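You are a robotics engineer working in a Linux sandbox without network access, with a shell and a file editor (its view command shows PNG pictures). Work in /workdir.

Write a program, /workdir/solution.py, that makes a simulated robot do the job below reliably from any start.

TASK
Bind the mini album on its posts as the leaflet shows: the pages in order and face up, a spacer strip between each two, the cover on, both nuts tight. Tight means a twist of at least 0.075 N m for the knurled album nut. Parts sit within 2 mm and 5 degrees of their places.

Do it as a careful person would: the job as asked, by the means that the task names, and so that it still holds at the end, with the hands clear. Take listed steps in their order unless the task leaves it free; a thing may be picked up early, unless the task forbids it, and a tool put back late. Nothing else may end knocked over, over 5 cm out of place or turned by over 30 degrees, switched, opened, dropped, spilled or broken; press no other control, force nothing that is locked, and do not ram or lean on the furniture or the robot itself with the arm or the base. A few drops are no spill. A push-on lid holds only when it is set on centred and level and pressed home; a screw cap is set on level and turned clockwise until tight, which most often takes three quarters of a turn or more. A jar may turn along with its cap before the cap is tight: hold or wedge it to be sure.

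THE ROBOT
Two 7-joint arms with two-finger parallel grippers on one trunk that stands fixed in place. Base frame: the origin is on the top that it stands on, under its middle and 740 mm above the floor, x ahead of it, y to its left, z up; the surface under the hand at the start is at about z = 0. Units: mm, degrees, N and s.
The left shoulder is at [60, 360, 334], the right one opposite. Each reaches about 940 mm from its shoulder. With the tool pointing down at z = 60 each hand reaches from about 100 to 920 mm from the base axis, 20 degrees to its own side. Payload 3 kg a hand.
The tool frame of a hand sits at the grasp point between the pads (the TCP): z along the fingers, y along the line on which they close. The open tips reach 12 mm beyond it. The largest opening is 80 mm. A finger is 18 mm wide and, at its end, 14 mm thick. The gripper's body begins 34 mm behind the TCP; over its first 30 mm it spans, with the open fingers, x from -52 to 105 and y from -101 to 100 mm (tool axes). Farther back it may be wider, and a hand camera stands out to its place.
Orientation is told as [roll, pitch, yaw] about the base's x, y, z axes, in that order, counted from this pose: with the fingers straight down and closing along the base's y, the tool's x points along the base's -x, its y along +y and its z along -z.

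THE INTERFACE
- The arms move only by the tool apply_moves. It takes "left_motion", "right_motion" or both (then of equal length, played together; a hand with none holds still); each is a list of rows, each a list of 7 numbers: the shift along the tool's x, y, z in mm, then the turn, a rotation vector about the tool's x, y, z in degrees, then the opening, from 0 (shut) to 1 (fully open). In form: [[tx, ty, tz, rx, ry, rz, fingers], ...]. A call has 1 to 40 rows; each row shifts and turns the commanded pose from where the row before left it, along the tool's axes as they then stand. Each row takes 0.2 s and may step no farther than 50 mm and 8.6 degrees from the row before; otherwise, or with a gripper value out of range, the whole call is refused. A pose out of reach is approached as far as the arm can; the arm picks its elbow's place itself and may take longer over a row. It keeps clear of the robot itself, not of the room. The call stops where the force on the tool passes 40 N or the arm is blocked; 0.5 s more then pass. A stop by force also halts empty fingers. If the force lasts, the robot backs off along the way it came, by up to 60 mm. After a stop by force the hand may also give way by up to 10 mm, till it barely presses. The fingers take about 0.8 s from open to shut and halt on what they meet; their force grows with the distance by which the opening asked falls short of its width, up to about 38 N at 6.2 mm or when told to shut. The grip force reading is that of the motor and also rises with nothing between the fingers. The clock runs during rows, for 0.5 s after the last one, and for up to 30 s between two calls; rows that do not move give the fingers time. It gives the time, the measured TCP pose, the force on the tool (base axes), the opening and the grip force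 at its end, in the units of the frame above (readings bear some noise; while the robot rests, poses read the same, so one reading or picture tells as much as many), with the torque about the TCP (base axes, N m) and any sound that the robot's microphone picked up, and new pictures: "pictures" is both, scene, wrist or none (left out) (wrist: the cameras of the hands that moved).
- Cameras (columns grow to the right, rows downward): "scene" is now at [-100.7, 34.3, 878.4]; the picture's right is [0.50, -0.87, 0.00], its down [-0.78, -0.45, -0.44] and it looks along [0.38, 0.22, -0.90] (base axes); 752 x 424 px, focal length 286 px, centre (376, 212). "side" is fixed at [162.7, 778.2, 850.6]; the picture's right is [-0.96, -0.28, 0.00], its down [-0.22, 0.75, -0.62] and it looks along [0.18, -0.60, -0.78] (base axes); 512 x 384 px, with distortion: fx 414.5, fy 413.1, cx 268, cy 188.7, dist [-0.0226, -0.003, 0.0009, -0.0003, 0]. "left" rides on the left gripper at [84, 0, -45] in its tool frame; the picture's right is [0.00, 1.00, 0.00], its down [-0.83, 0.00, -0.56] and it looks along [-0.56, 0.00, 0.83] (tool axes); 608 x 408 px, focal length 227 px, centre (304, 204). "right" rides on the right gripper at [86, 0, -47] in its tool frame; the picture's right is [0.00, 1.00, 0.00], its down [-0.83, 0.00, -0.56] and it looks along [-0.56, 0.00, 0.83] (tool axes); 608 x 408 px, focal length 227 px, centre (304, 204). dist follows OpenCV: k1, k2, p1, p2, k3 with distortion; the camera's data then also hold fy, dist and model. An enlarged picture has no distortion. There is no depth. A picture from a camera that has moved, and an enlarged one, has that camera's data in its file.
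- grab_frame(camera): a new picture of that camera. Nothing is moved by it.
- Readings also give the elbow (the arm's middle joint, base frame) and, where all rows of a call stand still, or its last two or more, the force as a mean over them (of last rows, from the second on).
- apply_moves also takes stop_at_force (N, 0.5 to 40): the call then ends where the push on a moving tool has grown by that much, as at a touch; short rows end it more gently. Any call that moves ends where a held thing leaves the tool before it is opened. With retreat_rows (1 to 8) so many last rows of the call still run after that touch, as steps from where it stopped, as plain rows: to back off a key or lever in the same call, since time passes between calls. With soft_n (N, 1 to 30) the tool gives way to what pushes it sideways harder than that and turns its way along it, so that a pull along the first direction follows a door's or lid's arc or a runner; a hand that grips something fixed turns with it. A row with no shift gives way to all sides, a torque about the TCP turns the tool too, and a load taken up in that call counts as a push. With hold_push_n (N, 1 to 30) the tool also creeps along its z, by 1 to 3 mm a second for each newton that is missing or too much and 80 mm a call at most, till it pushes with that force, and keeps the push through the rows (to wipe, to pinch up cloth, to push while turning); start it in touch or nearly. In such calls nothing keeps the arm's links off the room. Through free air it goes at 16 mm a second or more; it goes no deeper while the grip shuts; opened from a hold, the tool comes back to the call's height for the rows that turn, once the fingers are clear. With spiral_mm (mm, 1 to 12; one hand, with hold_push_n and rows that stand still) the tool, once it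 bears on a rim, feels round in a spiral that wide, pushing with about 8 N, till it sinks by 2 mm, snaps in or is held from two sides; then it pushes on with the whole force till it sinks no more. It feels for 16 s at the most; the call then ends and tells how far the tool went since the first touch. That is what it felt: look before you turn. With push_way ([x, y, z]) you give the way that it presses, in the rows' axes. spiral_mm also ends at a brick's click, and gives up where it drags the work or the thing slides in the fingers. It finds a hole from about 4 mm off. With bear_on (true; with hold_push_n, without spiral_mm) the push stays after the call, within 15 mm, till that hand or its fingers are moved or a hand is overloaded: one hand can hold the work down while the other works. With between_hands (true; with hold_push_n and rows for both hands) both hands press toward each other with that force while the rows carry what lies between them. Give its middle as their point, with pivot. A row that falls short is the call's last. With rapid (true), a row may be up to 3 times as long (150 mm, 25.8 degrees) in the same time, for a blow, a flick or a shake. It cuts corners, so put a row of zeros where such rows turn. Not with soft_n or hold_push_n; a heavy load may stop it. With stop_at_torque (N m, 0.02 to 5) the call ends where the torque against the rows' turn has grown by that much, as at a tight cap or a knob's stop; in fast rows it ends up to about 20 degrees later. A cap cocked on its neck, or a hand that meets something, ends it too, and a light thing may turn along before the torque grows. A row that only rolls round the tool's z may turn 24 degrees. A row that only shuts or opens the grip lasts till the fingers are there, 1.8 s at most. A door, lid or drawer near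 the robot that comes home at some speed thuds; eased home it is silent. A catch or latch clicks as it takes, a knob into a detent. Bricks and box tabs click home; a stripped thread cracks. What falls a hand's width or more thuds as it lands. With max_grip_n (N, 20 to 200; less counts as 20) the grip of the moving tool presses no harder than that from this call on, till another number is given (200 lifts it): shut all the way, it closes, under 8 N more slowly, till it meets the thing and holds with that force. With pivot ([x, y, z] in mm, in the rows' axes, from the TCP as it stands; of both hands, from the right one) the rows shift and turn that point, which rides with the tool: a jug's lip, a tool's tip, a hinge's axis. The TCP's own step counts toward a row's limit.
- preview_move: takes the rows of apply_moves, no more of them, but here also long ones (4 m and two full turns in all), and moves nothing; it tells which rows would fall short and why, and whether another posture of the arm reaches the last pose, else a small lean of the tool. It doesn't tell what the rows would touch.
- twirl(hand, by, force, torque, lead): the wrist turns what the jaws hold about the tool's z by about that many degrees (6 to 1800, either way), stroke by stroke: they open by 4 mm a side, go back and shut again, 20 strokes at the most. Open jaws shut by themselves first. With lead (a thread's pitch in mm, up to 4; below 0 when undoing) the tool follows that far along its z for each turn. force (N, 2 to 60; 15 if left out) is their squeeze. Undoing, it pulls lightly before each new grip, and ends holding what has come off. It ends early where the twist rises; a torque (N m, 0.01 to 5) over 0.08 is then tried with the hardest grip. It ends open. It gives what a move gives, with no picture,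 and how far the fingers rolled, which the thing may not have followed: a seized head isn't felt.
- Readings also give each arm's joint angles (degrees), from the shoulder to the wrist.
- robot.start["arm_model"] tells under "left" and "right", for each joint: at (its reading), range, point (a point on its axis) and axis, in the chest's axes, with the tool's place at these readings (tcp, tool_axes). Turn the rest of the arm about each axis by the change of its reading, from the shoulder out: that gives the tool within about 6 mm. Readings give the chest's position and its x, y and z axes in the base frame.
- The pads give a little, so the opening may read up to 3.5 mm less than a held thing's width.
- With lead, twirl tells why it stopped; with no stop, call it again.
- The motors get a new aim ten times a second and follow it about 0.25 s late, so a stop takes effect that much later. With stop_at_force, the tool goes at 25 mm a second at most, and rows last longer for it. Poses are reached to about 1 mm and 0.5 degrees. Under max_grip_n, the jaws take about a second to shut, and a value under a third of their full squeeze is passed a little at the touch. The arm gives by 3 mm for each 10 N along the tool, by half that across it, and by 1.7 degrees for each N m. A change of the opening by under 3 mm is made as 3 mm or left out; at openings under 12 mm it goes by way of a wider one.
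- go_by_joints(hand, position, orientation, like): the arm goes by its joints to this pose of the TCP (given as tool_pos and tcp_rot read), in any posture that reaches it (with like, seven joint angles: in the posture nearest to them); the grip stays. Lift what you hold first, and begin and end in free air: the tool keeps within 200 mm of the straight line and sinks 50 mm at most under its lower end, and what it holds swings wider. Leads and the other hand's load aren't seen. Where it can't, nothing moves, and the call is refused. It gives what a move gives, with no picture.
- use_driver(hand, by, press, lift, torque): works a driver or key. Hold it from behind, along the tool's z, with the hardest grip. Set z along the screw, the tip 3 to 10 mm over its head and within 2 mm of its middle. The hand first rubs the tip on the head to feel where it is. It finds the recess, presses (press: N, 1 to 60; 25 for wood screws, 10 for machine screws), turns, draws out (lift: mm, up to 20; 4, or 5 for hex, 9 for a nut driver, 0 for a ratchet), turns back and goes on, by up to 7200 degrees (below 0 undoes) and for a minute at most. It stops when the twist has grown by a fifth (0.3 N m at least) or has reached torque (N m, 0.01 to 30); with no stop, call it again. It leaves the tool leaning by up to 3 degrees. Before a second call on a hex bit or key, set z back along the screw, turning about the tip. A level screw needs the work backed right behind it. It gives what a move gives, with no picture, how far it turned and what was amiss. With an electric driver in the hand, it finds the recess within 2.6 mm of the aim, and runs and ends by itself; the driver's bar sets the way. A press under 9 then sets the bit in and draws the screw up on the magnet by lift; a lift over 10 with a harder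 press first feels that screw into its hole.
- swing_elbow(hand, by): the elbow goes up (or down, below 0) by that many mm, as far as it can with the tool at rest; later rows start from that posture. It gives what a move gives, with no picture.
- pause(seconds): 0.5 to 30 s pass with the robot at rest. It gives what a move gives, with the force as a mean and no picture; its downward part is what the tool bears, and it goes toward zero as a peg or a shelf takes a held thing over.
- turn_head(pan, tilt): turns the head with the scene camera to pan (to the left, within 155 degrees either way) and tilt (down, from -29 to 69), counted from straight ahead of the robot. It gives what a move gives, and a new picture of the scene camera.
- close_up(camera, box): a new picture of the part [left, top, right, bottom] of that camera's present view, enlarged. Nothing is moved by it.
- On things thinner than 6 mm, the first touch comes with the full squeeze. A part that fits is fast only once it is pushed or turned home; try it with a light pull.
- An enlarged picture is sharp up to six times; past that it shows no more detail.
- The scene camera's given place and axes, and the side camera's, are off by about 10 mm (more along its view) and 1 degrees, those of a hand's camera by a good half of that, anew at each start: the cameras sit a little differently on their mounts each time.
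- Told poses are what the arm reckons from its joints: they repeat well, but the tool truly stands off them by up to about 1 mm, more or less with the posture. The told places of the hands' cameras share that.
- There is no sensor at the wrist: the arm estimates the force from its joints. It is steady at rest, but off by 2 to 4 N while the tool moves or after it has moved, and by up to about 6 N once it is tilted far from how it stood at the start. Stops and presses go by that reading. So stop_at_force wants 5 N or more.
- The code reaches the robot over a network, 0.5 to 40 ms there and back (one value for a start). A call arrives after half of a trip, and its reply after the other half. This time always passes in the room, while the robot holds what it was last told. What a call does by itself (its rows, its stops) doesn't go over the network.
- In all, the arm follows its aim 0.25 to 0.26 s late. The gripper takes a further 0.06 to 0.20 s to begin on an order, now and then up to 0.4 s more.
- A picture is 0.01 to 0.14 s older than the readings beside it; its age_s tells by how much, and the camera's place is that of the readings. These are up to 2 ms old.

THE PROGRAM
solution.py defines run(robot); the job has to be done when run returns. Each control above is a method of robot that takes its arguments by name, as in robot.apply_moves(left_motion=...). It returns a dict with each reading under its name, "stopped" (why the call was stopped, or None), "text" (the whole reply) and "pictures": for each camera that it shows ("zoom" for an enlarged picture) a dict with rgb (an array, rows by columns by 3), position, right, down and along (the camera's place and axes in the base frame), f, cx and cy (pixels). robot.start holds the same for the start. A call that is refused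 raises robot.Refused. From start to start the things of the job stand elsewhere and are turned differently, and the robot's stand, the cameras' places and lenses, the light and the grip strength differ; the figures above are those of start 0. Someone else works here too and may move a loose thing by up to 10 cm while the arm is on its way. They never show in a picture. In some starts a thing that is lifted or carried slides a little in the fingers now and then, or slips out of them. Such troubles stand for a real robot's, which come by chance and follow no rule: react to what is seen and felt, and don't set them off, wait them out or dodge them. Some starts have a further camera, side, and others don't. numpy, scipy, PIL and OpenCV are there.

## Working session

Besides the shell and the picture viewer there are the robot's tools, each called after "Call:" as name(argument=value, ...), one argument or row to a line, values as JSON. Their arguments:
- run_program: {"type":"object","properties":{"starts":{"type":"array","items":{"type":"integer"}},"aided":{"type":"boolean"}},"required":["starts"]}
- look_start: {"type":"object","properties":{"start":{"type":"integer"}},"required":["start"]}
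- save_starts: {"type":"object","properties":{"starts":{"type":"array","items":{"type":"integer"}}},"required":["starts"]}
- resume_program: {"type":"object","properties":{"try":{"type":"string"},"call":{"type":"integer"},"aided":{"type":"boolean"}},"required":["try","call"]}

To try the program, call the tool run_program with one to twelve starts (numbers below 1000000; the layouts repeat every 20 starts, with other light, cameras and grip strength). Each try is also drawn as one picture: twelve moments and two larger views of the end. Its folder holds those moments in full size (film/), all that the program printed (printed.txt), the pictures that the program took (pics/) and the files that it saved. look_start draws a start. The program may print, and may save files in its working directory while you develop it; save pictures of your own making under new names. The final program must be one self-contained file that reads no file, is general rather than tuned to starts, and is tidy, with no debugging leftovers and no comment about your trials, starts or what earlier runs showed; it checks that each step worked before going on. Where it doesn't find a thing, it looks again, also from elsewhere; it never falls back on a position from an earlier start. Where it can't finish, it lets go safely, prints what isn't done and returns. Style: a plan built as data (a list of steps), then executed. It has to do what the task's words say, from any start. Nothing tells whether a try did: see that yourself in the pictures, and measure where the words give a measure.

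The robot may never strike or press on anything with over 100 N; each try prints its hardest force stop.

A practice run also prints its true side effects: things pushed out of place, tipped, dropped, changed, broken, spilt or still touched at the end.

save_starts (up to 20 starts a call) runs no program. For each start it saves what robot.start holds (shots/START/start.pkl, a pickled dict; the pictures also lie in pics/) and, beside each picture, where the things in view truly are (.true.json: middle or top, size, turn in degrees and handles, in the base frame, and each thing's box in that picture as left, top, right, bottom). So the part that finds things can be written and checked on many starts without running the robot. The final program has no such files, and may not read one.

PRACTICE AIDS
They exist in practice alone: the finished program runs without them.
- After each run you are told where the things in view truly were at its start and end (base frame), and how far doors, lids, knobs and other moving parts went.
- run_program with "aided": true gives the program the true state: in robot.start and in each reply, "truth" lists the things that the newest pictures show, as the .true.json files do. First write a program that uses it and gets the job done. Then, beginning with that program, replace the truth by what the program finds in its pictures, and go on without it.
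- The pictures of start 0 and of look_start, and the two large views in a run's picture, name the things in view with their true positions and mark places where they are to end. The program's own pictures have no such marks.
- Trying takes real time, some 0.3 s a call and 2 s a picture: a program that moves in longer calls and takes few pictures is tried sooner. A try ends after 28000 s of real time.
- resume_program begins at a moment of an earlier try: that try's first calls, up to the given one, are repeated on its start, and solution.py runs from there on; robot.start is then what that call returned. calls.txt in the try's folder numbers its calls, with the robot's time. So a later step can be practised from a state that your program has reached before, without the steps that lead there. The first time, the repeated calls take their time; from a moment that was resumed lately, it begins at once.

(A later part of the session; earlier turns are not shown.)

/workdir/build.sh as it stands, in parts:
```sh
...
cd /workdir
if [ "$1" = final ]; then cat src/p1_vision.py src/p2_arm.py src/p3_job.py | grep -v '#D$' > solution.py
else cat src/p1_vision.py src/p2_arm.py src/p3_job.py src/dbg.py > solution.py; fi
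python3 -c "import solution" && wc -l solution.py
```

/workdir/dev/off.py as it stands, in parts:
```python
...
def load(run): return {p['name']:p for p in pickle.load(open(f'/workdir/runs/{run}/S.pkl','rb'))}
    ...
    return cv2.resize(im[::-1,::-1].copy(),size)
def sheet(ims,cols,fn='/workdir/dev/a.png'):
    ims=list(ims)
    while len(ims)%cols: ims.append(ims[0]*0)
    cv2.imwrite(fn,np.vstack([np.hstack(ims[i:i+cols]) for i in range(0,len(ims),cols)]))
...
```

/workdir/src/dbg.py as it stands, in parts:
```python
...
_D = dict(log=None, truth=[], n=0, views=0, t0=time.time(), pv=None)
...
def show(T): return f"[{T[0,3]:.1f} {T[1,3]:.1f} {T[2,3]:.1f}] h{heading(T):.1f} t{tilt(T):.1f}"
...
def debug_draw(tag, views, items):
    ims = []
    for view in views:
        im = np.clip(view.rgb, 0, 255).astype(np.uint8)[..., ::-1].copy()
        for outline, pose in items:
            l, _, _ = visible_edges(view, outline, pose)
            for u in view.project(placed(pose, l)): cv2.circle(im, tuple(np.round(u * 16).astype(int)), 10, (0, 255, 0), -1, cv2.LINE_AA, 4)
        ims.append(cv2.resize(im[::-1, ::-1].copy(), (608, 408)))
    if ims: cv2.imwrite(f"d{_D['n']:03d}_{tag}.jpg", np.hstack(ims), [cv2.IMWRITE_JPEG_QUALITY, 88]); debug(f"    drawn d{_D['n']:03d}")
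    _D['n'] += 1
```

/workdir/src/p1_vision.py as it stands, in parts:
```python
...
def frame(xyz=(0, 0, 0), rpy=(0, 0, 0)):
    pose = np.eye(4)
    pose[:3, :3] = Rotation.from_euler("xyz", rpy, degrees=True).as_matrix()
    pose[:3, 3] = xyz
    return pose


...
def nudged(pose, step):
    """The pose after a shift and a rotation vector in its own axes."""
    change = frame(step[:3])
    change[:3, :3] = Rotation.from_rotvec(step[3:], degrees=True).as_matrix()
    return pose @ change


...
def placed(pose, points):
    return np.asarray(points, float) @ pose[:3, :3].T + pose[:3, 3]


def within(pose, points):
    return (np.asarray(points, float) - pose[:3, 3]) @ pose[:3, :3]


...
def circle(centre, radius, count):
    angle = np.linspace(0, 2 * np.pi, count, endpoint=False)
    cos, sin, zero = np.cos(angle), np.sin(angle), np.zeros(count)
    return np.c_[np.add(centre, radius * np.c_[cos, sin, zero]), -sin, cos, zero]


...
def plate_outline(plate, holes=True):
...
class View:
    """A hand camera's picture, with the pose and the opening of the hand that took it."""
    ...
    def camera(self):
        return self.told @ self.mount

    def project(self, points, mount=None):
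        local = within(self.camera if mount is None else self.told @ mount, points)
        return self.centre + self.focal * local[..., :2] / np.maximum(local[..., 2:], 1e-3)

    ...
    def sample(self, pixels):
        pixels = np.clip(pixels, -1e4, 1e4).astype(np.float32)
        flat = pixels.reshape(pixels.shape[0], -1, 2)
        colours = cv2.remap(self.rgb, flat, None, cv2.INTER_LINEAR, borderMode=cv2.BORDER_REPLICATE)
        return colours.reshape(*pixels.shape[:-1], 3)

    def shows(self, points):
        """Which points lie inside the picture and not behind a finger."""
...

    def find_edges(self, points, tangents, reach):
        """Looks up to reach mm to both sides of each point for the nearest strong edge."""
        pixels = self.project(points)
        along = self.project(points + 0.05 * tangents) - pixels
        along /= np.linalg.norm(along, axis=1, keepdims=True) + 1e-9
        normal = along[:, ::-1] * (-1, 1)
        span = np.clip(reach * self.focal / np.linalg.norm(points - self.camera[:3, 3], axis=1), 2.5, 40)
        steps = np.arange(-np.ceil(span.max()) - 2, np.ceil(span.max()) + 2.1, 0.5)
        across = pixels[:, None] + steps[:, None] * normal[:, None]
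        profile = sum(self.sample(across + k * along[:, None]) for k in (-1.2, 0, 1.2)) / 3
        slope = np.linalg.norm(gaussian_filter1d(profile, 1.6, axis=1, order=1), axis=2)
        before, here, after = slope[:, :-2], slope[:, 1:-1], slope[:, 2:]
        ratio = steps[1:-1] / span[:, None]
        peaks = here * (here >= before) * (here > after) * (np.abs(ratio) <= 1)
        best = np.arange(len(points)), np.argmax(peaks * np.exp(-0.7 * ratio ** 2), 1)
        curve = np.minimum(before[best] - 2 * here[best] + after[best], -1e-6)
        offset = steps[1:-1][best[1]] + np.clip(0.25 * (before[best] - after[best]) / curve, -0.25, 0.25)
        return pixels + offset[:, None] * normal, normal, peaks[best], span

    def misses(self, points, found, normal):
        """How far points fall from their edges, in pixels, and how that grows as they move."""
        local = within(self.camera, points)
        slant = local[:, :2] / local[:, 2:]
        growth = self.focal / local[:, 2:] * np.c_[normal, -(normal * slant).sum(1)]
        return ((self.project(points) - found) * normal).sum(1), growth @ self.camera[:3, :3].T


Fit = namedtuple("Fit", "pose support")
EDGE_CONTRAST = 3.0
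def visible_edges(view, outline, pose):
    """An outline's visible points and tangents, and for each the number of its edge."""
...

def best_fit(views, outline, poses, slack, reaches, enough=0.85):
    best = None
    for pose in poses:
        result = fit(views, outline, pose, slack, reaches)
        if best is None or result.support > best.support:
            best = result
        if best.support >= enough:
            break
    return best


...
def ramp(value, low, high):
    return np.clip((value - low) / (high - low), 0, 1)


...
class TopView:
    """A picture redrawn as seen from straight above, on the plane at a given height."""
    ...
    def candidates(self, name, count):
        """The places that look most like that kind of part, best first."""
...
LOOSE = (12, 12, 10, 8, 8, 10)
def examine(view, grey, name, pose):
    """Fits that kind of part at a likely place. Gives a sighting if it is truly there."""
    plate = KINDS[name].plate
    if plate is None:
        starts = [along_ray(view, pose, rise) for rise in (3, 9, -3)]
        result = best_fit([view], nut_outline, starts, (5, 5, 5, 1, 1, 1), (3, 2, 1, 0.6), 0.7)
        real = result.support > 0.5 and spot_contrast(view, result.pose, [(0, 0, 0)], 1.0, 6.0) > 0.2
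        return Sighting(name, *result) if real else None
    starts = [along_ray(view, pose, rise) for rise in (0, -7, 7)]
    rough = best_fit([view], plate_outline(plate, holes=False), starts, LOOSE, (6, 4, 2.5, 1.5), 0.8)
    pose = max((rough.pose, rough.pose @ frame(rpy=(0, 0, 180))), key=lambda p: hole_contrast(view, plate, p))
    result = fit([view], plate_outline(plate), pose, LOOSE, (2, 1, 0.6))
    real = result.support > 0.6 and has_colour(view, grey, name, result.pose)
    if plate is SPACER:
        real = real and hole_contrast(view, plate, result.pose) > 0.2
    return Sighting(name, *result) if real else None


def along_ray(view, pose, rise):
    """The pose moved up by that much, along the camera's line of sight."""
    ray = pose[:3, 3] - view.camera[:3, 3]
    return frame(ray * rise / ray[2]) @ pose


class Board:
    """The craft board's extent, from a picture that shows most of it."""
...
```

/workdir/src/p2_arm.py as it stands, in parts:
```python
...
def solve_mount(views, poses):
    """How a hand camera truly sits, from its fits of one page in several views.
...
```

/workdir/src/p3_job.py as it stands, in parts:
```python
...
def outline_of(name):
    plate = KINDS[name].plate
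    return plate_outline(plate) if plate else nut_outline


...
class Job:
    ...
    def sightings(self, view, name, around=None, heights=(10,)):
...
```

```bash
cd /workdir; cat > dev/off2.py <<'EOF'
import sys,types
src=''.join(open(f'/workdir/src/{n}.py').read() for n in ('p1_vision','p2_arm','p3_job','dbg'))
exec(src)
_D['echo']=True
print=builtins.print
def views_of(run,mount=None):
    out=[]
    with open(f'/workdir/runs/{run}/views.pkl','rb') as f:
        while True:
            try: p=pickle.load(f)
            except EOFError: break
            out.append(p)
    class L:
        def __len__(s): return len(out)
        def __getitem__(s,i):
            p=dict(out[i]); p['rgb']=cv2.imdecode(p['rgb'],1)
            m=p['mount'] if mount is None or p['side']!='right' else mount
            v=View(p,types.SimpleNamespace(pose=p['pose'],width=p['width'],mount=m)); v.truth=p['truth']; v.side=p['side']; return v
    return L()
def draw(view,items,size=(608,408),tag=''):
    im=np.clip(view.rgb,0,255).astype(np.uint8)[...,::-1].copy()
    for outline,pose in items:
        l,_,_=visible_edges(view,outline,pose)
        for u in view.project(placed(pose,l)): cv2.circle(im,tuple(np.round(u*16).astype(int)),10,(0,255,0),-1,cv2.LINE_AA,4)
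    im=cv2.resize(im[::-1,::-1].copy(),size); cv2.putText(im,str(tag),(5,size[1]-8),0,.6,(0,255,255),1); return im
def sheet(ims,cols,fn='/workdir/dev/a.png'):
    ims=list(ims)
    while len(ims)%cols: ims.append(ims[0]*0)
    cv2.imwrite(fn,np.vstack([np.hstack(ims[i:i+cols]) for i in range(0,len(ims),cols)]))
EOF
cat > dev/t3.py <<'EOF'
exec(open('/workdir/dev/off2.py').read())
V=views_of('011_start1'); b=Board(V[0]); ims=[]
for i in range(2,11):
    v=V[i]; top=TopView(v,10,b,np.array([343,-20,21]))
    c=top.candidates('blue',3); print(i,[show(x) for x in c], top.grey)
    f=top.sightings('blue',4); print('   ',[(show(x.pose),round(x.support,2)) for x in f])
    ims.append(draw(v,[(outline_of('blue'),x.pose) for x in f],tag=i))
sheet(ims,3)
EOF
python3 dev/t3.py
```

```text
2 ['[339.0 -12.0 10.0] h-0.0 t0.0', '[339.0 -60.0 10.0] h-0.0 t0.0', '[339.0 34.0 10.0] h-0.0 t0.0'] [ 95.2  103.28 116.  ]
    [('[339.4 -18.3 22.2] h-0.3 t0.1', np.float64(1.0))]
3 ['[339.0 -16.0 10.0] h-0.0 t0.0', '[339.0 30.0 10.0] h-0.0 t0.0', '[339.0 -62.0 10.0] h-0.0 t0.0'] [84.91 85.   89.13]
    [('[339.5 -15.9 21.1] h-0.2 t0.1', np.float64(1.0))]
4 ['[345.0 -14.0 10.0] h-0.0 t0.0', '[311.0 -52.0 10.0] h-90.0 t0.0', '[379.0 -52.0 10.0] h-90.0 t0.0'] [ 91.81  96.9  105.59]
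    [('[339.5 -18.5 22.5] h-0.3 t0.3', np.float64(1.0))]
5 ['[333.0 -16.0 10.0] h-0.0 t0.0', '[333.0 -62.0 10.0] h-0.0 t0.0', '[367.0 -52.0 10.0] h-90.0 t0.0'] [ 91.38 101.31 114.31]
    [('[339.7 -18.0 22.3] h-0.3 t0.1', np.float64(1.0))]
6 ['[337.0 -14.0 10.0] h-0.0 t0.0', '[341.0 32.0 10.0] h-0.0 t0.0', '[307.0 40.0 10.0] h-90.0 t0.0'] [113.   111.41 123.89]
    [('[339.5 -20.0 22.6] h-0.4 t0.0', np.float64(0.98))]
7 ['[339.0 -12.0 10.0] h-0.0 t0.0', '[339.0 -58.0 10.0] h-0.0 t0.0', '[339.0 34.0 10.0] h-0.0 t0.0'] [110.94 109.   121.  ]
    [('[340.0 -18.1 22.9] h-0.3 t0.0', np.float64(1.0))]
8 ['[329.0 -28.0 10.0] h-0.0 t0.0', '[329.0 18.0 10.0] h-0.0 t0.0', '[295.0 22.0 10.0] h-90.0 t0.0'] [74.   76.59 85.06]
    []
9 ['[351.0 -28.0 10.0] h-0.0 t0.0', '[351.0 18.0 10.0] h-0.0 t0.0', '[385.0 -62.0 10.0] h-90.0 t0.0'] [85.26 86.46 94.69]
    []
10 ['[341.0 -22.0 10.0] h-0.0 t0.0', '[341.0 -68.0 10.0] h-0.0 t0.0', '[375.0 10.0 10.0] h-90.0 t0.0'] [ 92.5   93.57 101.24]
    [('[341.7 -21.3 22.8] h-0.3 t0.4', np.float64(1.0))]
```

View /workdir/dev/a.png

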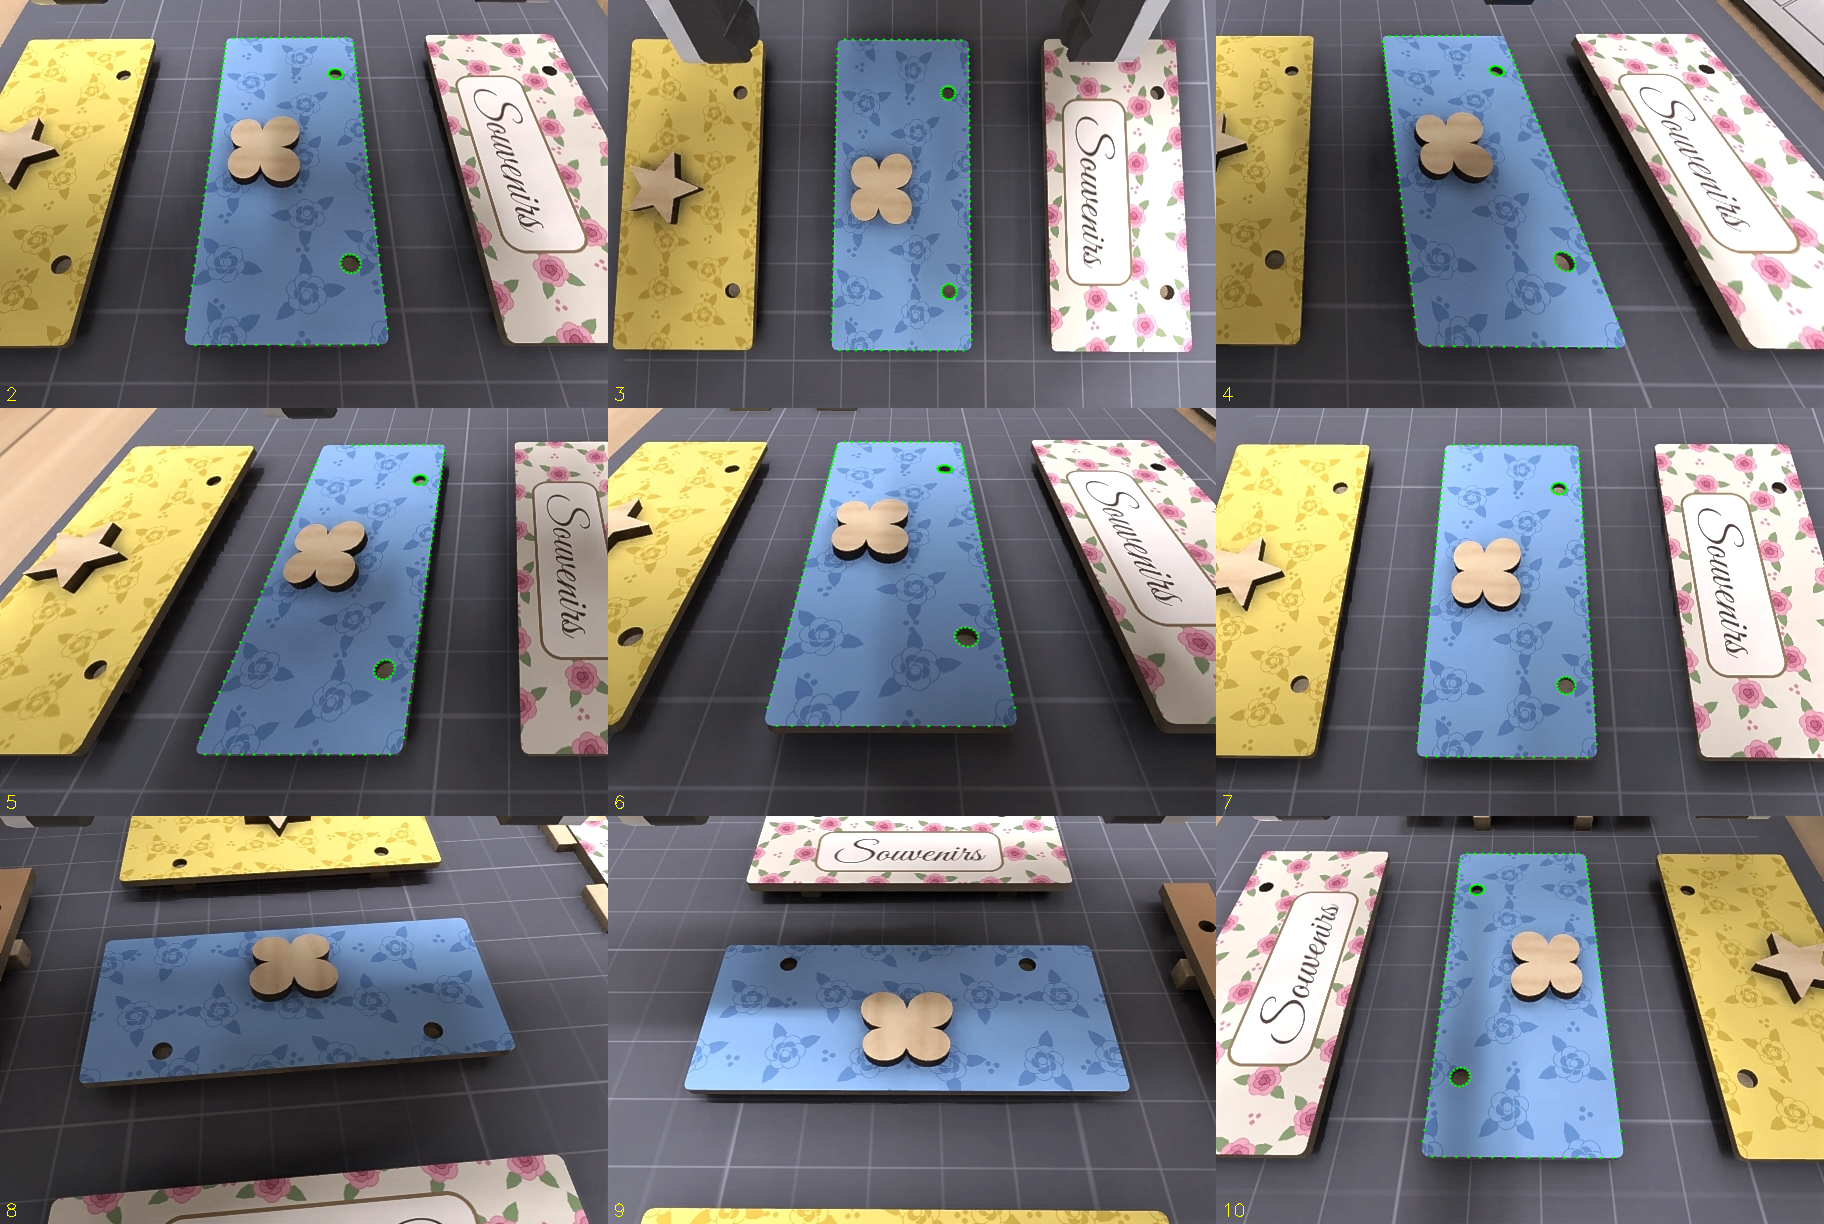

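```bash
cd /workdir/runs/011_start1; ls d*.jpg | head -30 | tr '\n' ' '; python3 - <<'EOF'
import cv2,numpy as np,glob
f=sorted(glob.glob('d*.jpg'))
sel=[x for x in f if 'held_blue' in x][:1]+[x for x in f if 'held_spacer' in x][1:2]+[x for x in f if 'held_cover' in x][:1]+[x for x in f if 'album' in x][:1]
cv2.imwrite('/workdir/dev/a.png',np.vstack([cv2.imread(x) for x in sel]))
EOF
```

```text
d000_album.jpg d001_pick_blue.jpg d002_held_blue.jpg d003_held_blue.jpg d004_pick_blue.jpg d005_held_blue.jpg d006_held_blue.jpg d007_pick_blue.jpg d008_held_blue.jpg d009_held_blue.jpg d010_held_blue.jpg d011_held_blue.jpg d012_top_blue.jpg d013_pick_spacer.jpg d014_held_spacer.jpg d015_held_spacer.jpg d016_held_spacer.jpg d017_held_spacer.jpg d018_top_spacer.jpg d019_pick_pink.jpg d020_held_pink.jpg d021_pick_pink.jpg d022_held_pink.jpg d023_held_pink.jpg d024_held_pink.jpg d025_held_pink.jpg d026_top_pink.jpg d027_pick_spacer.jpg d028_held_spacer.jpg d029_pick_spacer.jpg 
```

View /workdir/dev/a.png

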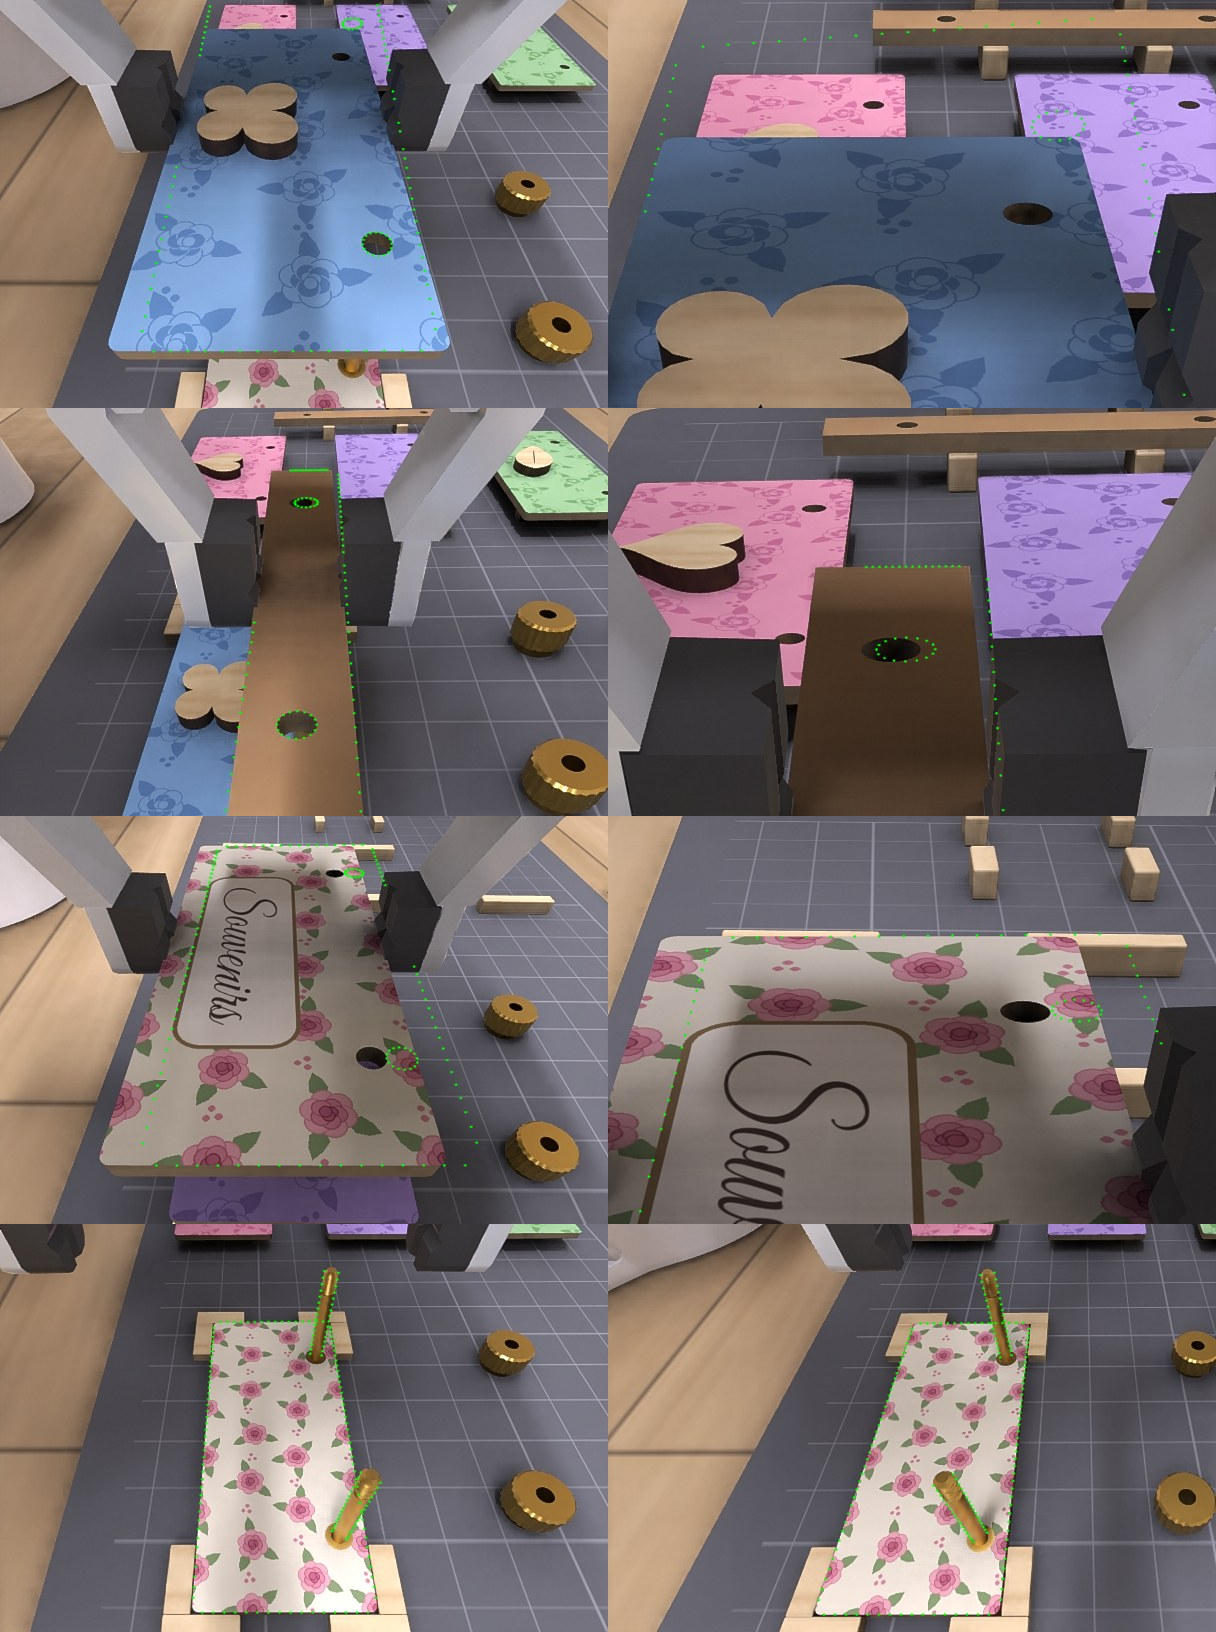

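```bash
cd /workdir; awk '/^Step/{if(s)print s,n,ok; s=$0;n=0;ok=0;next} {n++; if($0~/every row/)ok++} END{print s,n,ok}' runs/011_start1/pv.txt; sed -n '/Step 9/,/Step 11/p' runs/011_start1/pv.txt | sed 's/(1 is at the shoulder)//; s/hand would fall short//; s/another posture of the arm reaches the last pose/AP/; s/the arm would meet the robot.s body/BODY/' | cut -c1-150 | awk 'NR<14 || NR%9==0' | head -70; grep -o "; [a-z][^;]*)$" runs/011_start1/pv.txt | sed 's/[0-9.]\+/N/g' | sort | uniq -c
```

```text
Step 1: draw the hands back 1 1
Step 2: find the board and the parts 1 1
Step 3: read the leaflet 2 1
Step 4: calibrate the right camera 9 9
Step 5: calibrate the left camera 18 8
Step 6: find the posts 3 3
Step 7: put on page 1 28 26
Step 8: put on spacer 1 10 10
Step 9: put on page 2 754 19
Step 10: put on spacer 2 107 18
Step 11: put on page 3 15 9
Step 12: put on spacer 3 102 18
Step 13: put on page 4 48 41
Step 14: put on spacer 4 10 10
Step 15: put on page 5 11 11
Step 16: put on the cover 94 81
Step 9: put on page 2
right 4 [255.8 360.8 30.7] h90.1 t0.8 right : row 2, 3, 4 (row 2: BODY; short by 31.0 mm and 0.0 degrees; no clear posture reaches the last pose from 
right 5 [255.8 360.8 30.7] h90.1 t0.8 right : row 3, 4, 5 (row 3: the arm would meet the other arm; short by 25.0 mm and 0.0 degrees; no clear posture
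right 6 [255.8 360.8 30.7] h90.1 t0.8 right : row 4, 5, 6 (row 4: the arm would meet the other arm; short by 40.0 mm and 0.0 degrees; no clear posture
right 4 [255.8 345.8 30.9] h90.1 t0.8 right : row 2, 3, 4 (row 2: BODY; short by 22.0 mm and 0.0 degrees; no clear posture reaches the last pose from 
right 5 [255.8 345.8 30.9] h90.1 t0.8 right : row 3, 4, 5 (row 3: BODY; short by 12.0 mm and 0.0 degrees; no clear posture reaches the last pose from 
right 6 [255.8 345.8 30.9] h90.1 t0.8 right : row 4, 5, 6 (row 4: BODY; short by 8.0 mm and 0.0 degrees; no clear posture reaches the last pose from h
right 4 [255.8 375.8 30.5] h90.1 t0.8 right : row 2, 3, 4 (row 2: the arm would meet the other arm; short by 33.0 mm and 0.0 degrees; no clear posture
right 5 [255.8 375.8 30.5] h90.1 t0.8 right : row 3, 4, 5 (row 3: the arm would meet the other arm; short by 33.0 mm and 0.0 degrees; no clear posture
right 6 [255.8 375.8 30.5] h90.1 t0.8 right : row 3, 4, 5, 6 (row 3: the arm is stretched; short by 15.0 mm and 0.0 degrees; no clear posture reaches 
right 4 [255.8 332.8 31.1] h90.1 t0.8 right : row 2, 3, 4 (row 2: BODY; short by 19.0 mm and 0.0 degrees; no clear posture reaches the last pose from 
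right 5 [255.8 332.8 31.1] h90.1 t0.8 right : row 3, 4, 5 (row 3: BODY; short by 11.0 mm and 0.0 degrees; no clear posture reaches the last pose from 
right 6 [255.8 332.8 31.1] h90.1 t0.8 right : row 4, 5, 6 (row 4: BODY; short by 8.0 mm and 0.0 degrees; no clear posture reaches the last pose from h
left 4 [255.8 360.8 29.2] h90.1 t0.8 left : row 2, 3, 4 (row 2: joint 2, 4 at its end ; short by 139.0 mm and 18.0 degrees; no clear posture reaches t
left 7 [255.8 360.8 29.2] h-89.9 t0.8 left : row 4, 5, 6, 7 (row 4: joint 2, 4 at its end ; short by 53.0 mm and 34.0 degrees; no clear posture reache
left 4 [255.8 375.8 29.0] h90.1 t0.8 left : row 2, 3, 4 (row 2: joint 2, 4 at its end ; short by 129.0 mm and 18.0 degrees; no clear posture reaches t
left 7 [255.8 345.8 29.4] h-89.9 t0.8 left : row 4, 5, 6, 7 (row 4: joint 2, 4 at its end ; short by 60.0 mm and 37.0 degrees; no clear posture reache
left 4 [255.8 360.8 29.2] h90.1 t9.2 left : row 2, 3, 4 (row 2: joint 2, 4 at its end ; short by 159.0 mm and 22.0 degrees; no clear posture reaches t
left 9 [255.8 332.8 29.6] h90.1 t0.8 left : row 5, 6, 7, 8, 9 (row 5: joint 2, 4 at its end ; short by 40.0 mm and 34.0 degrees; no clear posture reac
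left 6 [255.8 360.8 29.2] h-89.9 t10.8 left : row 3, 4, 5, 6 (row 3: joint 2, 4 at its end ; short by 42.0 mm and 16.0 degrees; no clear posture reach
left 7 [255.8 332.8 29.6] h-89.9 t0.8 left : row 4, 5, 6, 7 (row 4: joint 2, 4 at its end ; short by 66.0 mm and 40.0 degrees; no clear posture reache
left 4 [255.8 360.8 29.2] h90.1 t15.8 left : row 2, 3, 4 (row 2: joint 2, 4 at its end ; short by 103.0 mm and 15.0 degrees; no clear posture reaches 
left 9 [255.8 345.8 29.4] h90.1 t9.2 left : row 5, 6, 7, 8, 9 (row 5: joint 4, 7 at its end ; short by 23.0 mm and 20.0 degrees; no clear posture reac
left 4 [255.9 318.8 29.8] h90.1 t0.8 left : row 2, 3, 4 (row 2: joint 2, 4 at its end ; short by 165.0 mm and 20.0 degrees; no clear posture reaches t
left 9 [255.8 402.8 28.6] h90.1 t0.8 left : row 5, 6, 7, 8, 9 (row 5: joint 4, 7 at its end ; short by 29.0 mm and 29.0 degrees; AP)
left 6 [255.8 345.8 29.4] h-89.9 t10.8 left : row 3, 4, 5, 6 (row 3: joint 2, 4 at its end ; short by 50.0 mm and 19.0 degrees; no clear posture reach
left 7 [255.8 375.8 29.0] h-89.9 t10.8 left : row 4, 5, 6, 7 (row 4: joint 2, 7 at its end ; short by 28.0 mm and 19.0 degrees; no clear posture reach
left 6 [255.8 402.8 28.6] h-89.9 t0.8 left : row 3, 4, 5, 6 (row 3: joint 2, 4 at its end ; short by 10.0 mm and 4.0 degrees; AP)
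left 9 [255.9 310.8 29.9] h90.1 t0.8 left : row 5, 6, 7, 8, 9 (row 5: joint 2, 4 at its end ; short by 50.0 mm and 40.0 degrees; no clear posture reac
left 4 [255.8 345.8 29.4] h90.1 t15.8 left : row 2, 3, 4 (row 2: joint 2, 4 at its end ; short by 112.0 mm and 15.0 degrees; no clear posture reaches 
left 9 [255.8 375.8 29.0] h90.1 t15.8 left : row 5, 6, 7, 8, 9 (row 5: joint 2, 4 at its end ; short by 56.0 mm and 53.0 degrees; no clear posture rea
left 4 [255.8 388.8 28.8] h90.1 t9.2 left : row 2, 3, 4 (row 2: joint 2, 4 at its end ; short by 139.0 mm and 20.0 degrees; no clear posture reaches t
left 7 [255.9 310.8 29.9] h-89.9 t0.8 left : row 4, 5, 6, 7 (row 4: joint 2, 4 at its end ; short by 77.0 mm and 45.0 degrees; no clear posture reache
left 6 [255.8 345.8 29.4] h-89.9 t14.2 left : row 3, 4, 5, 6 (row 3: BODY; short by 13.0 mm and 5.0 degrees; no clear posture reaches the last pose fr
left 7 [255.8 375.8 29.0] h-89.9 t14.2 left : row 4, 5, 6, 7 (row 4: joint 2, 4 at its end ; short by 75.0 mm and 50.0 degrees; no clear posture reach
left 6 [255.8 388.8 28.8] h-89.9 t10.8 left : row 3, 4, 5, 6 (row 3: joint 2, 4 at its end ; short by 28.0 mm and 12.0 degrees; no clear posture reach
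left 9 [255.8 332.8 29.6] h90.1 t15.8 left : row 4, 5, 6, 7, 8, 9 (row 4: joint 2, 4 at its end ; short by 10.0 mm and 8.0 degrees; no clear posture r
left 4 [255.9 318.8 29.8] h90.1 t9.2 left : row 2, 3, 4 (row 2: joint 2, 4 at its end ; short by 186.0 mm and 23.0 degrees; no clear posture reaches t
left 9 [255.8 402.8 28.6] h90.1 t9.2 left : row 5, 6, 7, 8, 9 (row 5: joint 4, 7 at its end ; short by 16.0 mm and 16.0 degrees; no clear posture reac
left 6 [255.8 388.8 28.8] h-89.9 t14.2 left : row 4, 5, 6 (row 4: joint 2, 4 at its end ; short by 103.0 mm and 44.0 degrees; no clear posture reaches
left 7 [255.9 318.8 29.8] h-89.9 t10.8 left : row 4, 5, 6, 7 (row 4: joint 2, 4, 7 at its end ; short by 44.0 mm and 26.0 degrees; no clear posture re
left 4 [255.8 360.8 29.2] h90.1 t30.8 left : row 2, 3, 4 (row 2: joint 4 at its end ; short by 58.0 mm and 9.0 degrees; no clear posture reaches the l
left 9 [255.9 310.8 29.9] h90.1 t9.2 left : row 5, 6, 7, 8, 9 (row 5: joint 4, 7 at its end ; short by 26.0 mm and 22.0 degrees; AP)
left 4 [255.9 318.8 29.8] h90.1 t15.8 left : row 2, 3, 4 (row 2: joint 2, 4 at its end ; short by 134.0 mm and 17.0 degrees; no clear posture reaches 
left 9 [255.8 402.8 28.6] h90.1 t15.8 left : row 5, 6, 7, 8, 9 (row 5: joint 2, 4 at its end ; short by 48.0 mm and 47.0 degrees; AP)
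left 6 [255.9 310.8 29.9] h-89.9 t10.8 left : row 3, 4, 5, 6 (row 3: joint 2, 4 at its end ; short by 65.0 mm and 23.0 degrees; no clear posture reach
left 7 [255.8 410.8 28.5] h-89.9 t10.8 left : row 4, 5, 6, 7 (row 4: joint 2, 7 at its end ; short by 20.0 mm and 14.0 degrees; AP)
left 6 [255.8 402.8 28.6] h-89.9 t14.2 left : row 4, 5, 6 (row 4: joint 2, 4 at its end ; short by 96.0 mm and 42.0 degrees; no clear posture reaches 
left 9 [255.9 310.8 29.9] h90.1 t15.8 left : row 4, 5, 6, 7, 8, 9 (row 4: joint 2, 4 at its end ; short by 14.0 mm and 11.0 degrees; no clear posture 
left 4 [255.8 345.8 29.4] h90.1 t30.8 left : row 2, 3, 4 (row 2: joint 2, 4 at its end ; short by 68.0 mm and 10.0 degrees; no clear posture reaches t
left 9 [255.8 375.8 29.0] h90.1 t30.8 left : row 4, 5, 6, 7, 8, 9 (row 4: joint 2, 4 at its end ; short by 17.0 mm and 16.0 degrees; no clear posture 
left 6 [255.8 410.8 28.5] h-89.9 t14.2 left : row 4, 5, 6 (row 4: joint 2, 4 at its end ; short by 94.0 mm and 42.0 degrees; no clear posture reaches 
left 7 [255.8 345.8 29.4] h-89.9 t29.2 left : row 3, 4, 5, 6, 7 (row 3: joint 2, 4 at its end ; short by 11.0 mm and 6.0 degrees; no clear posture rea
left 4 [255.8 332.8 29.6] h90.1 t30.8 left : row 2, 3, 4 (row 2: joint 4 at its end ; short by 85.0 mm and 13.0 degrees; no clear posture reaches the 
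left 9 [255.8 388.8 28.8] h90.1 t30.8 left : row 4, 5, 6, 7, 8, 9 (row 4: joint 2, 4 at its end ; short by 14.0 mm and 14.0 degrees; AP)
left 6 [255.8 388.8 28.8] h-89.9 t29.2 left : row 4, 5, 6 (row 4: BODY; short by 100.0 mm and 43.0 degrees; no clear posture reaches the last pose fro
left 9 [255.9 318.8 29.8] h90.1 t30.8 left : row 4, 5, 6, 7, 8, 9 (row 4: joint 2, 4 at its end ; short by 25.0 mm and 21.0 degrees; no clear posture 
left 6 [255.9 318.8 29.8] h-89.9 t29.2 left : row 3, 4, 5, 6 (row 3: BODY; short by 12.0 mm and 4.0 degrees; AP)
left 7 [255.8 402.8 28.6] h-89.9 t29.2 left : row 4, 5, 6, 7 (row 4: joint 2, 4 at its end ; short by 77.0 mm and 55.0 degrees; no clear posture reach
left 4 [255.8 410.8 28.5] h90.1 t30.8 every row is in reach
left 7 [255.3 359.6 23.7] h-89.9 t0.4 left : row 2, 3, 4, 5, 6, 7 (row 2: joint 4 at its end ; short by 13.0 mm and 45.0 degrees; no clear posture rea
left 6 [255.3 344.6 23.7] h-89.9 t0.4 left : row 3, 4, 5, 6 (row 3: BODY; short by 15.0 mm and 40.0 degrees; no clear posture reaches the last pose fr
left 7 [255.3 374.6 23.6] h-89.9 t0.4 left : row 2, 3, 4, 5, 6, 7 (row 2: joint 4 at its end ; short by 9.0 mm and 45.0 degrees; no clear posture reac
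left 4 [255.2 387.6 23.6] h90.1 t0.4 left : row 2, 3, 4 (row 2: joint 4 at its end ; short by 24.0 mm and 30.0 degrees; no clear posture reaches the l
left 6 [255.4 331.6 23.7] h-89.9 t0.4 left : row 3, 4, 5, 6 (row 3: BODY; short by 18.0 mm and 42.0 degrees; no clear posture reaches the last pose fr
left 7 [255.2 387.6 23.6] h-89.9 t0.4 left : row 2, 3, 4, 5, 6, 7 (row 2: joint 4 at its end ; short by 6.0 mm and 45.0 degrees; no clear posture reac
left 4 [255.3 374.6 23.6] h90.1 t9.9 left : row 2, 3, 4 (row 2: joint 4 at its end ; short by 37.0 mm and 41.0 degrees; no clear posture reaches the l
left 6 [255.3 359.6 23.7] h-89.9 t14.9 left : row 3, 4, 5, 6 (row 3: BODY; short by 2.0 mm and 5.0 degrees; no clear posture reaches the last pose fro
left 7 [255.3 374.6 23.6] h-89.9 t10.1 left : row 2, 3, 4, 5, 6, 7 (row 2: joint 4 at its end ; short by 9.0 mm and 45.0 degrees; no clear posture rea
left 6 [255.4 317.6 23.8] h-89.9 t0.4 left : row 3, 4, 5, 6 (row 3: BODY; short by 23.0 mm and 44.0 degrees; no clear posture reaches the last pose fr
    152 ; another posture of the arm reaches the last pose)
     96 ; it does with the tool turned by [-N, N, -N] degrees about the base axes)
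    158 ; it does with the tool turned by [-N, N, N] degrees about the base axes)
     87 ; it does with the tool turned by [N, N, -N] degrees about the base axes)
    267 ; it does with the tool turned by [N, N, N] degrees about the base axes)
    168 ; no clear posture reaches the last pose from here)
```

```bash
cd /workdir; python3 - <<'EOF'
s=open('src/p1_vision.py').read()
a=s.index('    def find_edges'); b=s.index('    def misses')
s=s[:a]+'''    def find_edge(self, edge, reach, as_line=False):
        """Looks up to reach mm to both sides of an edge's points for where it truly lies.

        Gives the pixels found, the normals, the contrasts and the reach in pixels.
        """
        points = edge[:, :3]
        pixels = self.project(points)
        along = self.project(points + 0.05 * edge[:, 3:]) - pixels
        along /= np.linalg.norm(along, axis=1, keepdims=True) + 1e-9
        normal = along[:, ::-1] * (-1, 1)
        span = np.maximum(reach * self.focal / np.linalg.norm(points - self.camera[:3, 3], axis=1), 2.5)
        step = max(0.05, 0.4 / np.median(span))
        steps = np.arange(-int(1 / step) - 5, int(1 / step) + 6) * step
        across = pixels[:, None] + (span[:, None] * steps)[..., None] * normal[:, None]
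        aside = (3 * step * span[:, None] * along)[:, None]
        profile = sum(self.sample(across + k * aside) for k in (-1, 0, 1)) / 3
        slope = 5 * np.linalg.norm(gaussian_filter1d(profile, 1.8, axis=1, order=1), axis=2)
        before, here, after, steps = slope[:, 4:-6], slope[:, 5:-5], slope[:, 6:-4], steps[5:-5]
        favour = np.exp(-0.7 * steps ** 2)
        if as_line:
            favour = np.exp(-((steps - strongest_line(points, here, steps)[:, None]) / (3 * step)) ** 2)
        peaks = here * (here >= before) * (here > after)
        best = np.arange(len(points)), np.argmax(peaks * favour, 1)
        curve = np.minimum(before[best] - 2 * here[best] + after[best], -1e-6)
        offset = steps[best[1]] + step * np.clip(0.5 * (before[best] - after[best]) / curve, -0.5, 0.5)
        return pixels + (offset * span)[:, None] * normal, normal, peaks[best], span

'''+s[b:]
a=s.index('Fit = namedtuple'); b=s.index('def best_fit')
s=s[:a]+'''def strongest_line(points, contrast, steps):
    """For each point of a straight edge, the offset of the line that most points vote for."""
    share = np.linalg.norm(points - points[0], axis=1) / np.linalg.norm(points[-1] - points[0])
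    first, last = (index.reshape(-1, 1) for index in np.indices((len(steps), len(steps))))
    index = np.rint(first + share * (last - first)).astype(int)
    votes = np.sqrt(np.minimum(contrast, 120))[np.arange(len(points)), index].mean(1)
    votes *= 1 - 0.08 * (steps[first] ** 2 + steps[last] ** 2 + (steps[first] - steps[last]) ** 2)[:, 0]
    return steps[index[votes.argmax()]]


Fit = namedtuple("Fit", "pose support")
EDGE_CONTRAST = 12.0


def visible_edges(view, outline, pose):
    """For each edge of an outline at a pose, its visible points in the base frame."""
    edges = outline(within(pose, view.camera[:3, 3]))
    whole = np.vstack(edges)
    whole = np.c_[placed(pose, whole[:, :3]), whole[:, 3:] @ pose[:3, :3].T]
    cuts = np.cumsum([len(edge) for edge in edges])[:-1]
    return [edge[seen] for edge, seen in zip(np.split(whole, cuts), np.split(view.shows(whole[:, :3]), cuts))]


def support(views, outline, pose):
    """The share of an outline's edges that the pictures bear out."""
    hits = {}
    for view in views:
        edges = visible_edges(view, outline, pose)
        for number, edge in enumerate(edges):
            if len(edge) >= 5:
                found, normal, contrast, span = view.find_edge(edge, 1.5)
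                miss = np.abs(view.misses(edge[:, :3], found, normal)[0])
                hits.setdefault(number, []).extend((miss < np.maximum(0.8, 0.22 * span)) & (contrast > EDGE_CONTRAST))
    return sum(np.mean(hit) for hit in hits.values()) / max(len(hits), 0.8 * len(edges))


def fit(views, outline, pose, slack, reaches):
    """Moves a pose, by about slack at most, till its outline lies on the pictures' edges."""
    stiffness, moved = 1 / np.square(np.array(slack, float)), np.zeros(6)
    for reach in reaches:
        targets = []
        for view in views:
            matches = []
            for edge in visible_edges(view, outline, pose):
                if len(edge) >= 5:
                    straight = np.allclose(edge[0, 3:], edge[1, 3:])
                    if straight or np.ptp(edge[:, :3], axis=0).max() > 2.5 * reach:
                        matches.append((edge[:, :3], *view.find_edge(edge, reach, straight and reach > 1.4)))
            if matches:
                points, found, normal, contrast, span = (np.concatenate(column) for column in zip(*matches))
                targets.append((view, within(pose, points), found, normal, span, ramp(contrast, 0.6 * EDGE_CONTRAST, 2 * EDGE_CONTRAST)))
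        for tolerance in (0.6, 0.3, 0.2, 0.12):
            matrix, pull = np.diag(stiffness), stiffness * moved
            for view, local, found, normal, span, trust in targets:
                miss, growth = view.misses(placed(pose, local), found, normal)
                growth = growth @ pose[:3, :3]
                jacobian = np.c_[growth, np.radians(np.cross(local, growth))]
                weight = 0.25 * trust / ((tolerance * span) ** 2 + miss ** 2)
                matrix, pull = matrix + (jacobian.T * weight) @ jacobian, pull + jacobian.T @ (weight * miss)
            step = -np.linalg.solve(matrix, pull)
            pose, moved = nudged(pose, step), moved + step
    return Fit(pose, support(views, outline, pose))


'''+s[b:]
s=s.replace('''    starts = [along_ray(view, pose, rise) for rise in (0, -7, 7)]
    rough = best_fit([view], plate_outline(plate, holes=False), starts, LOOSE, (6, 4, 2.5, 1.5), 0.8)''','''    starts = [along_ray(view, pose, rise) for rise in (0, 10, -8)]
    rough = best_fit([view], plate_outline(plate, holes=False), starts, LOOSE, (7, 4, 2), 0.8)''')
s=s.replace("pose, LOOSE, (2, 1, 0.6))","pose, LOOSE, (1.5, 1, 0.6))")
open('src/p1_vision.py','w').write(s)
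for fn in ('src/dbg.py','dev/off2.py'):
    s=open(fn).read()
    s=s.replace("l, _, _ = visible_edges(view, outline, pose)","l = np.vstack(visible_edges(view, outline, pose))[:, :3]").replace("l,_,_=visible_edges(view,outline,pose)","l = np.vstack(visible_edges(view, outline, pose))[:, :3]").replace("view.project(placed(pose, l))","view.project(l)").replace("view.project(placed(pose,l))","view.project(l)")
    open(fn,'w').write(s)
EOF
cat > dev/t3.py <<'EOF'
exec(open('/workdir/dev/off2.py').read())
V=views_of('011_start1'); b=Board(V[0]); vs=[];ps=[]
for i in range(2,11):
    t=time.time();v=V[i]; top=TopView(v,10,b,np.array([343,-20,21]))
    f=top.sightings('blue',4); print(i,[(show(x.pose),round(x.support,2)) for x in f],round(time.time()-t,2))
    vs.append(v);ps.append(f[0].pose)
m,miss=solve_mount(vs,ps); np.save('/tmp/m1.npy',m)
for sel in ([0,1,2,3,6,7],[0,1,2,6,7],[1,2,3,4,6,7],[0,2,3,5,6,7]): solve_mount([vs[i] for i in sel],[ps[i] for i in sel])
EOF
python3 dev/t3.py; grep -B3 "held" runs/011_start1/log.txt | grep -E "view|held" | head -24 | cut -c1-150
```

```text
2 [('[339.4 -18.3 22.2] h-0.3 t0.1', np.float64(1.0))] 0.41
3 [('[339.5 -15.9 21.1] h-0.2 t0.1', np.float64(1.0))] 0.39
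4 [('[339.5 -18.5 22.5] h-0.3 t0.3', np.float64(1.0))] 0.39
5 [('[339.6 -18.0 22.2] h-0.3 t0.1', np.float64(1.0))] 0.42
6 [('[339.5 -20.0 22.6] h-0.4 t0.1', np.float64(0.98))] 0.46
7 [('[340.0 -18.1 22.9] h-0.3 t0.0', np.float64(1.0))] 0.41
8 [('[338.6 -20.5 22.4] h-0.3 t0.3', np.float64(1.0))] 0.49
9 [] 0.52
    view 22 right [277.2 172.4 74.8] h90.3 t0.1 f354
    view 23 right [277.2 172.4 74.8] h90.3 t0.1 f960
  held blue s 0.49 change [-1.54  3.14  1.22  8.12 -3.5  -0.65] at [275.5 175.4 68.3] h-0.5 t8.6  TRUE [276.0, 171.0, 67.0] y-89.0 t0 z[63.0, 70.0]
    view 24 right [340.2 -15.6 49.7] h90.1 t0.4 f354
    view 25 right [340.2 -15.6 49.7] h90.1 t0.4 f960
  held blue s 0.50 change [-1.13  0.26  0.38 -0.57 -1.24 -3.56] at [338.9 -15.4 42.3] h-3.8 t1.3  TRUE [339.0, -17.0, 42.0] y-90.0 t0 z[38.0, 46.0]
    view 28 right [274.9 170.9 74.2] h90.5 t0.3 f356
    view 29 right [274.9 170.9 74.2] h90.5 t0.3 f957
  held blue s 0.49 change [-1.22  0.12 -0.05 -0.32 -1.29 -3.33] at [274.0 171.3 67.0] h-2.8 t1.2  TRUE [274.0, 169.0, 67.0] y-89.0 t0 z[63.0, 70.0]
    view 30 right [337.8 -16.5 47.9] h89.7 t0.4 f356
    view 31 right [337.8 -16.5 47.9] h89.7 t0.4 f957
  held blue s 0.50 change [-0.67  1.   -0.46 -0.07 -1.57 -3.99] at [337.5 -15.1 40.2] h-4.2 t1.4  TRUE [337.0, -18.0, 41.0] y-89.0 t0 z[36.0, 45.0]
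    view 34 right [275.7 170.5 74.0] h90.2 t0.6 f357
    view 35 right [275.7 170.5 74.0] h90.2 t0.6 f956
  held blue s 0.51 change [-1.7   6.25 -3.68  1.42  0.12  0.83] at [274.2 177.1 63.7] h1.1 t1.5  TRUE [275.0, 169.0, 67.0] y-90.0 t0 z[63.0, 71.0]
    view 36 right [278.8 164.9 64.3] h89.0 t0.6 f380
    view 37 right [278.8 164.9 64.3] h89.0 t0.6 f1010
  held blue s 0.96 change [-2.41 -6.28  3.72 -1.49 -0.11 -0.66] at [275.0 165.0 57.5] h-0.8 t1.1  TRUE [278.0, 164.0, 57.0] y-91.0 t1 z[53.0, 62.0]
    view 38 right [278.0 164.9 78.4] h89.0 t1.0 f357
    view 39 right [278.0 164.9 78.4] h89.0 t1.0 f957
  held blue s 0.96 change [ 0.18 -0.17 -0.11  0.03  0.06  0.2 ] at [274.3 164.8 71.5] h-0.6 t1.5  TRUE [277.0, 164.0, 71.0] y-91.0 t1 z[66.0, 76.0]
    view 40 right [281.2 171.3 58.9] h89.6 t0.4 f356
    view 41 right [281.2 171.3 58.9] h89.6 t0.4 f956
  held blue s 0.88 change [-0.18  0.03 -0.14  0.11 -0.07 -0.21] at [277.4 171.4 51.9] h-0.2 t0.3  TRUE [280.0, 170.0, 52.0] y-90.0 t0 z[48.0, 55.0]Traceback (most recent call last):
  File "/workdir/dev/t3.py", line 6, in <module>
    vs.append(v);ps.append(f[0].pose)
                           ~^^^
IndexError: list index out of range
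```

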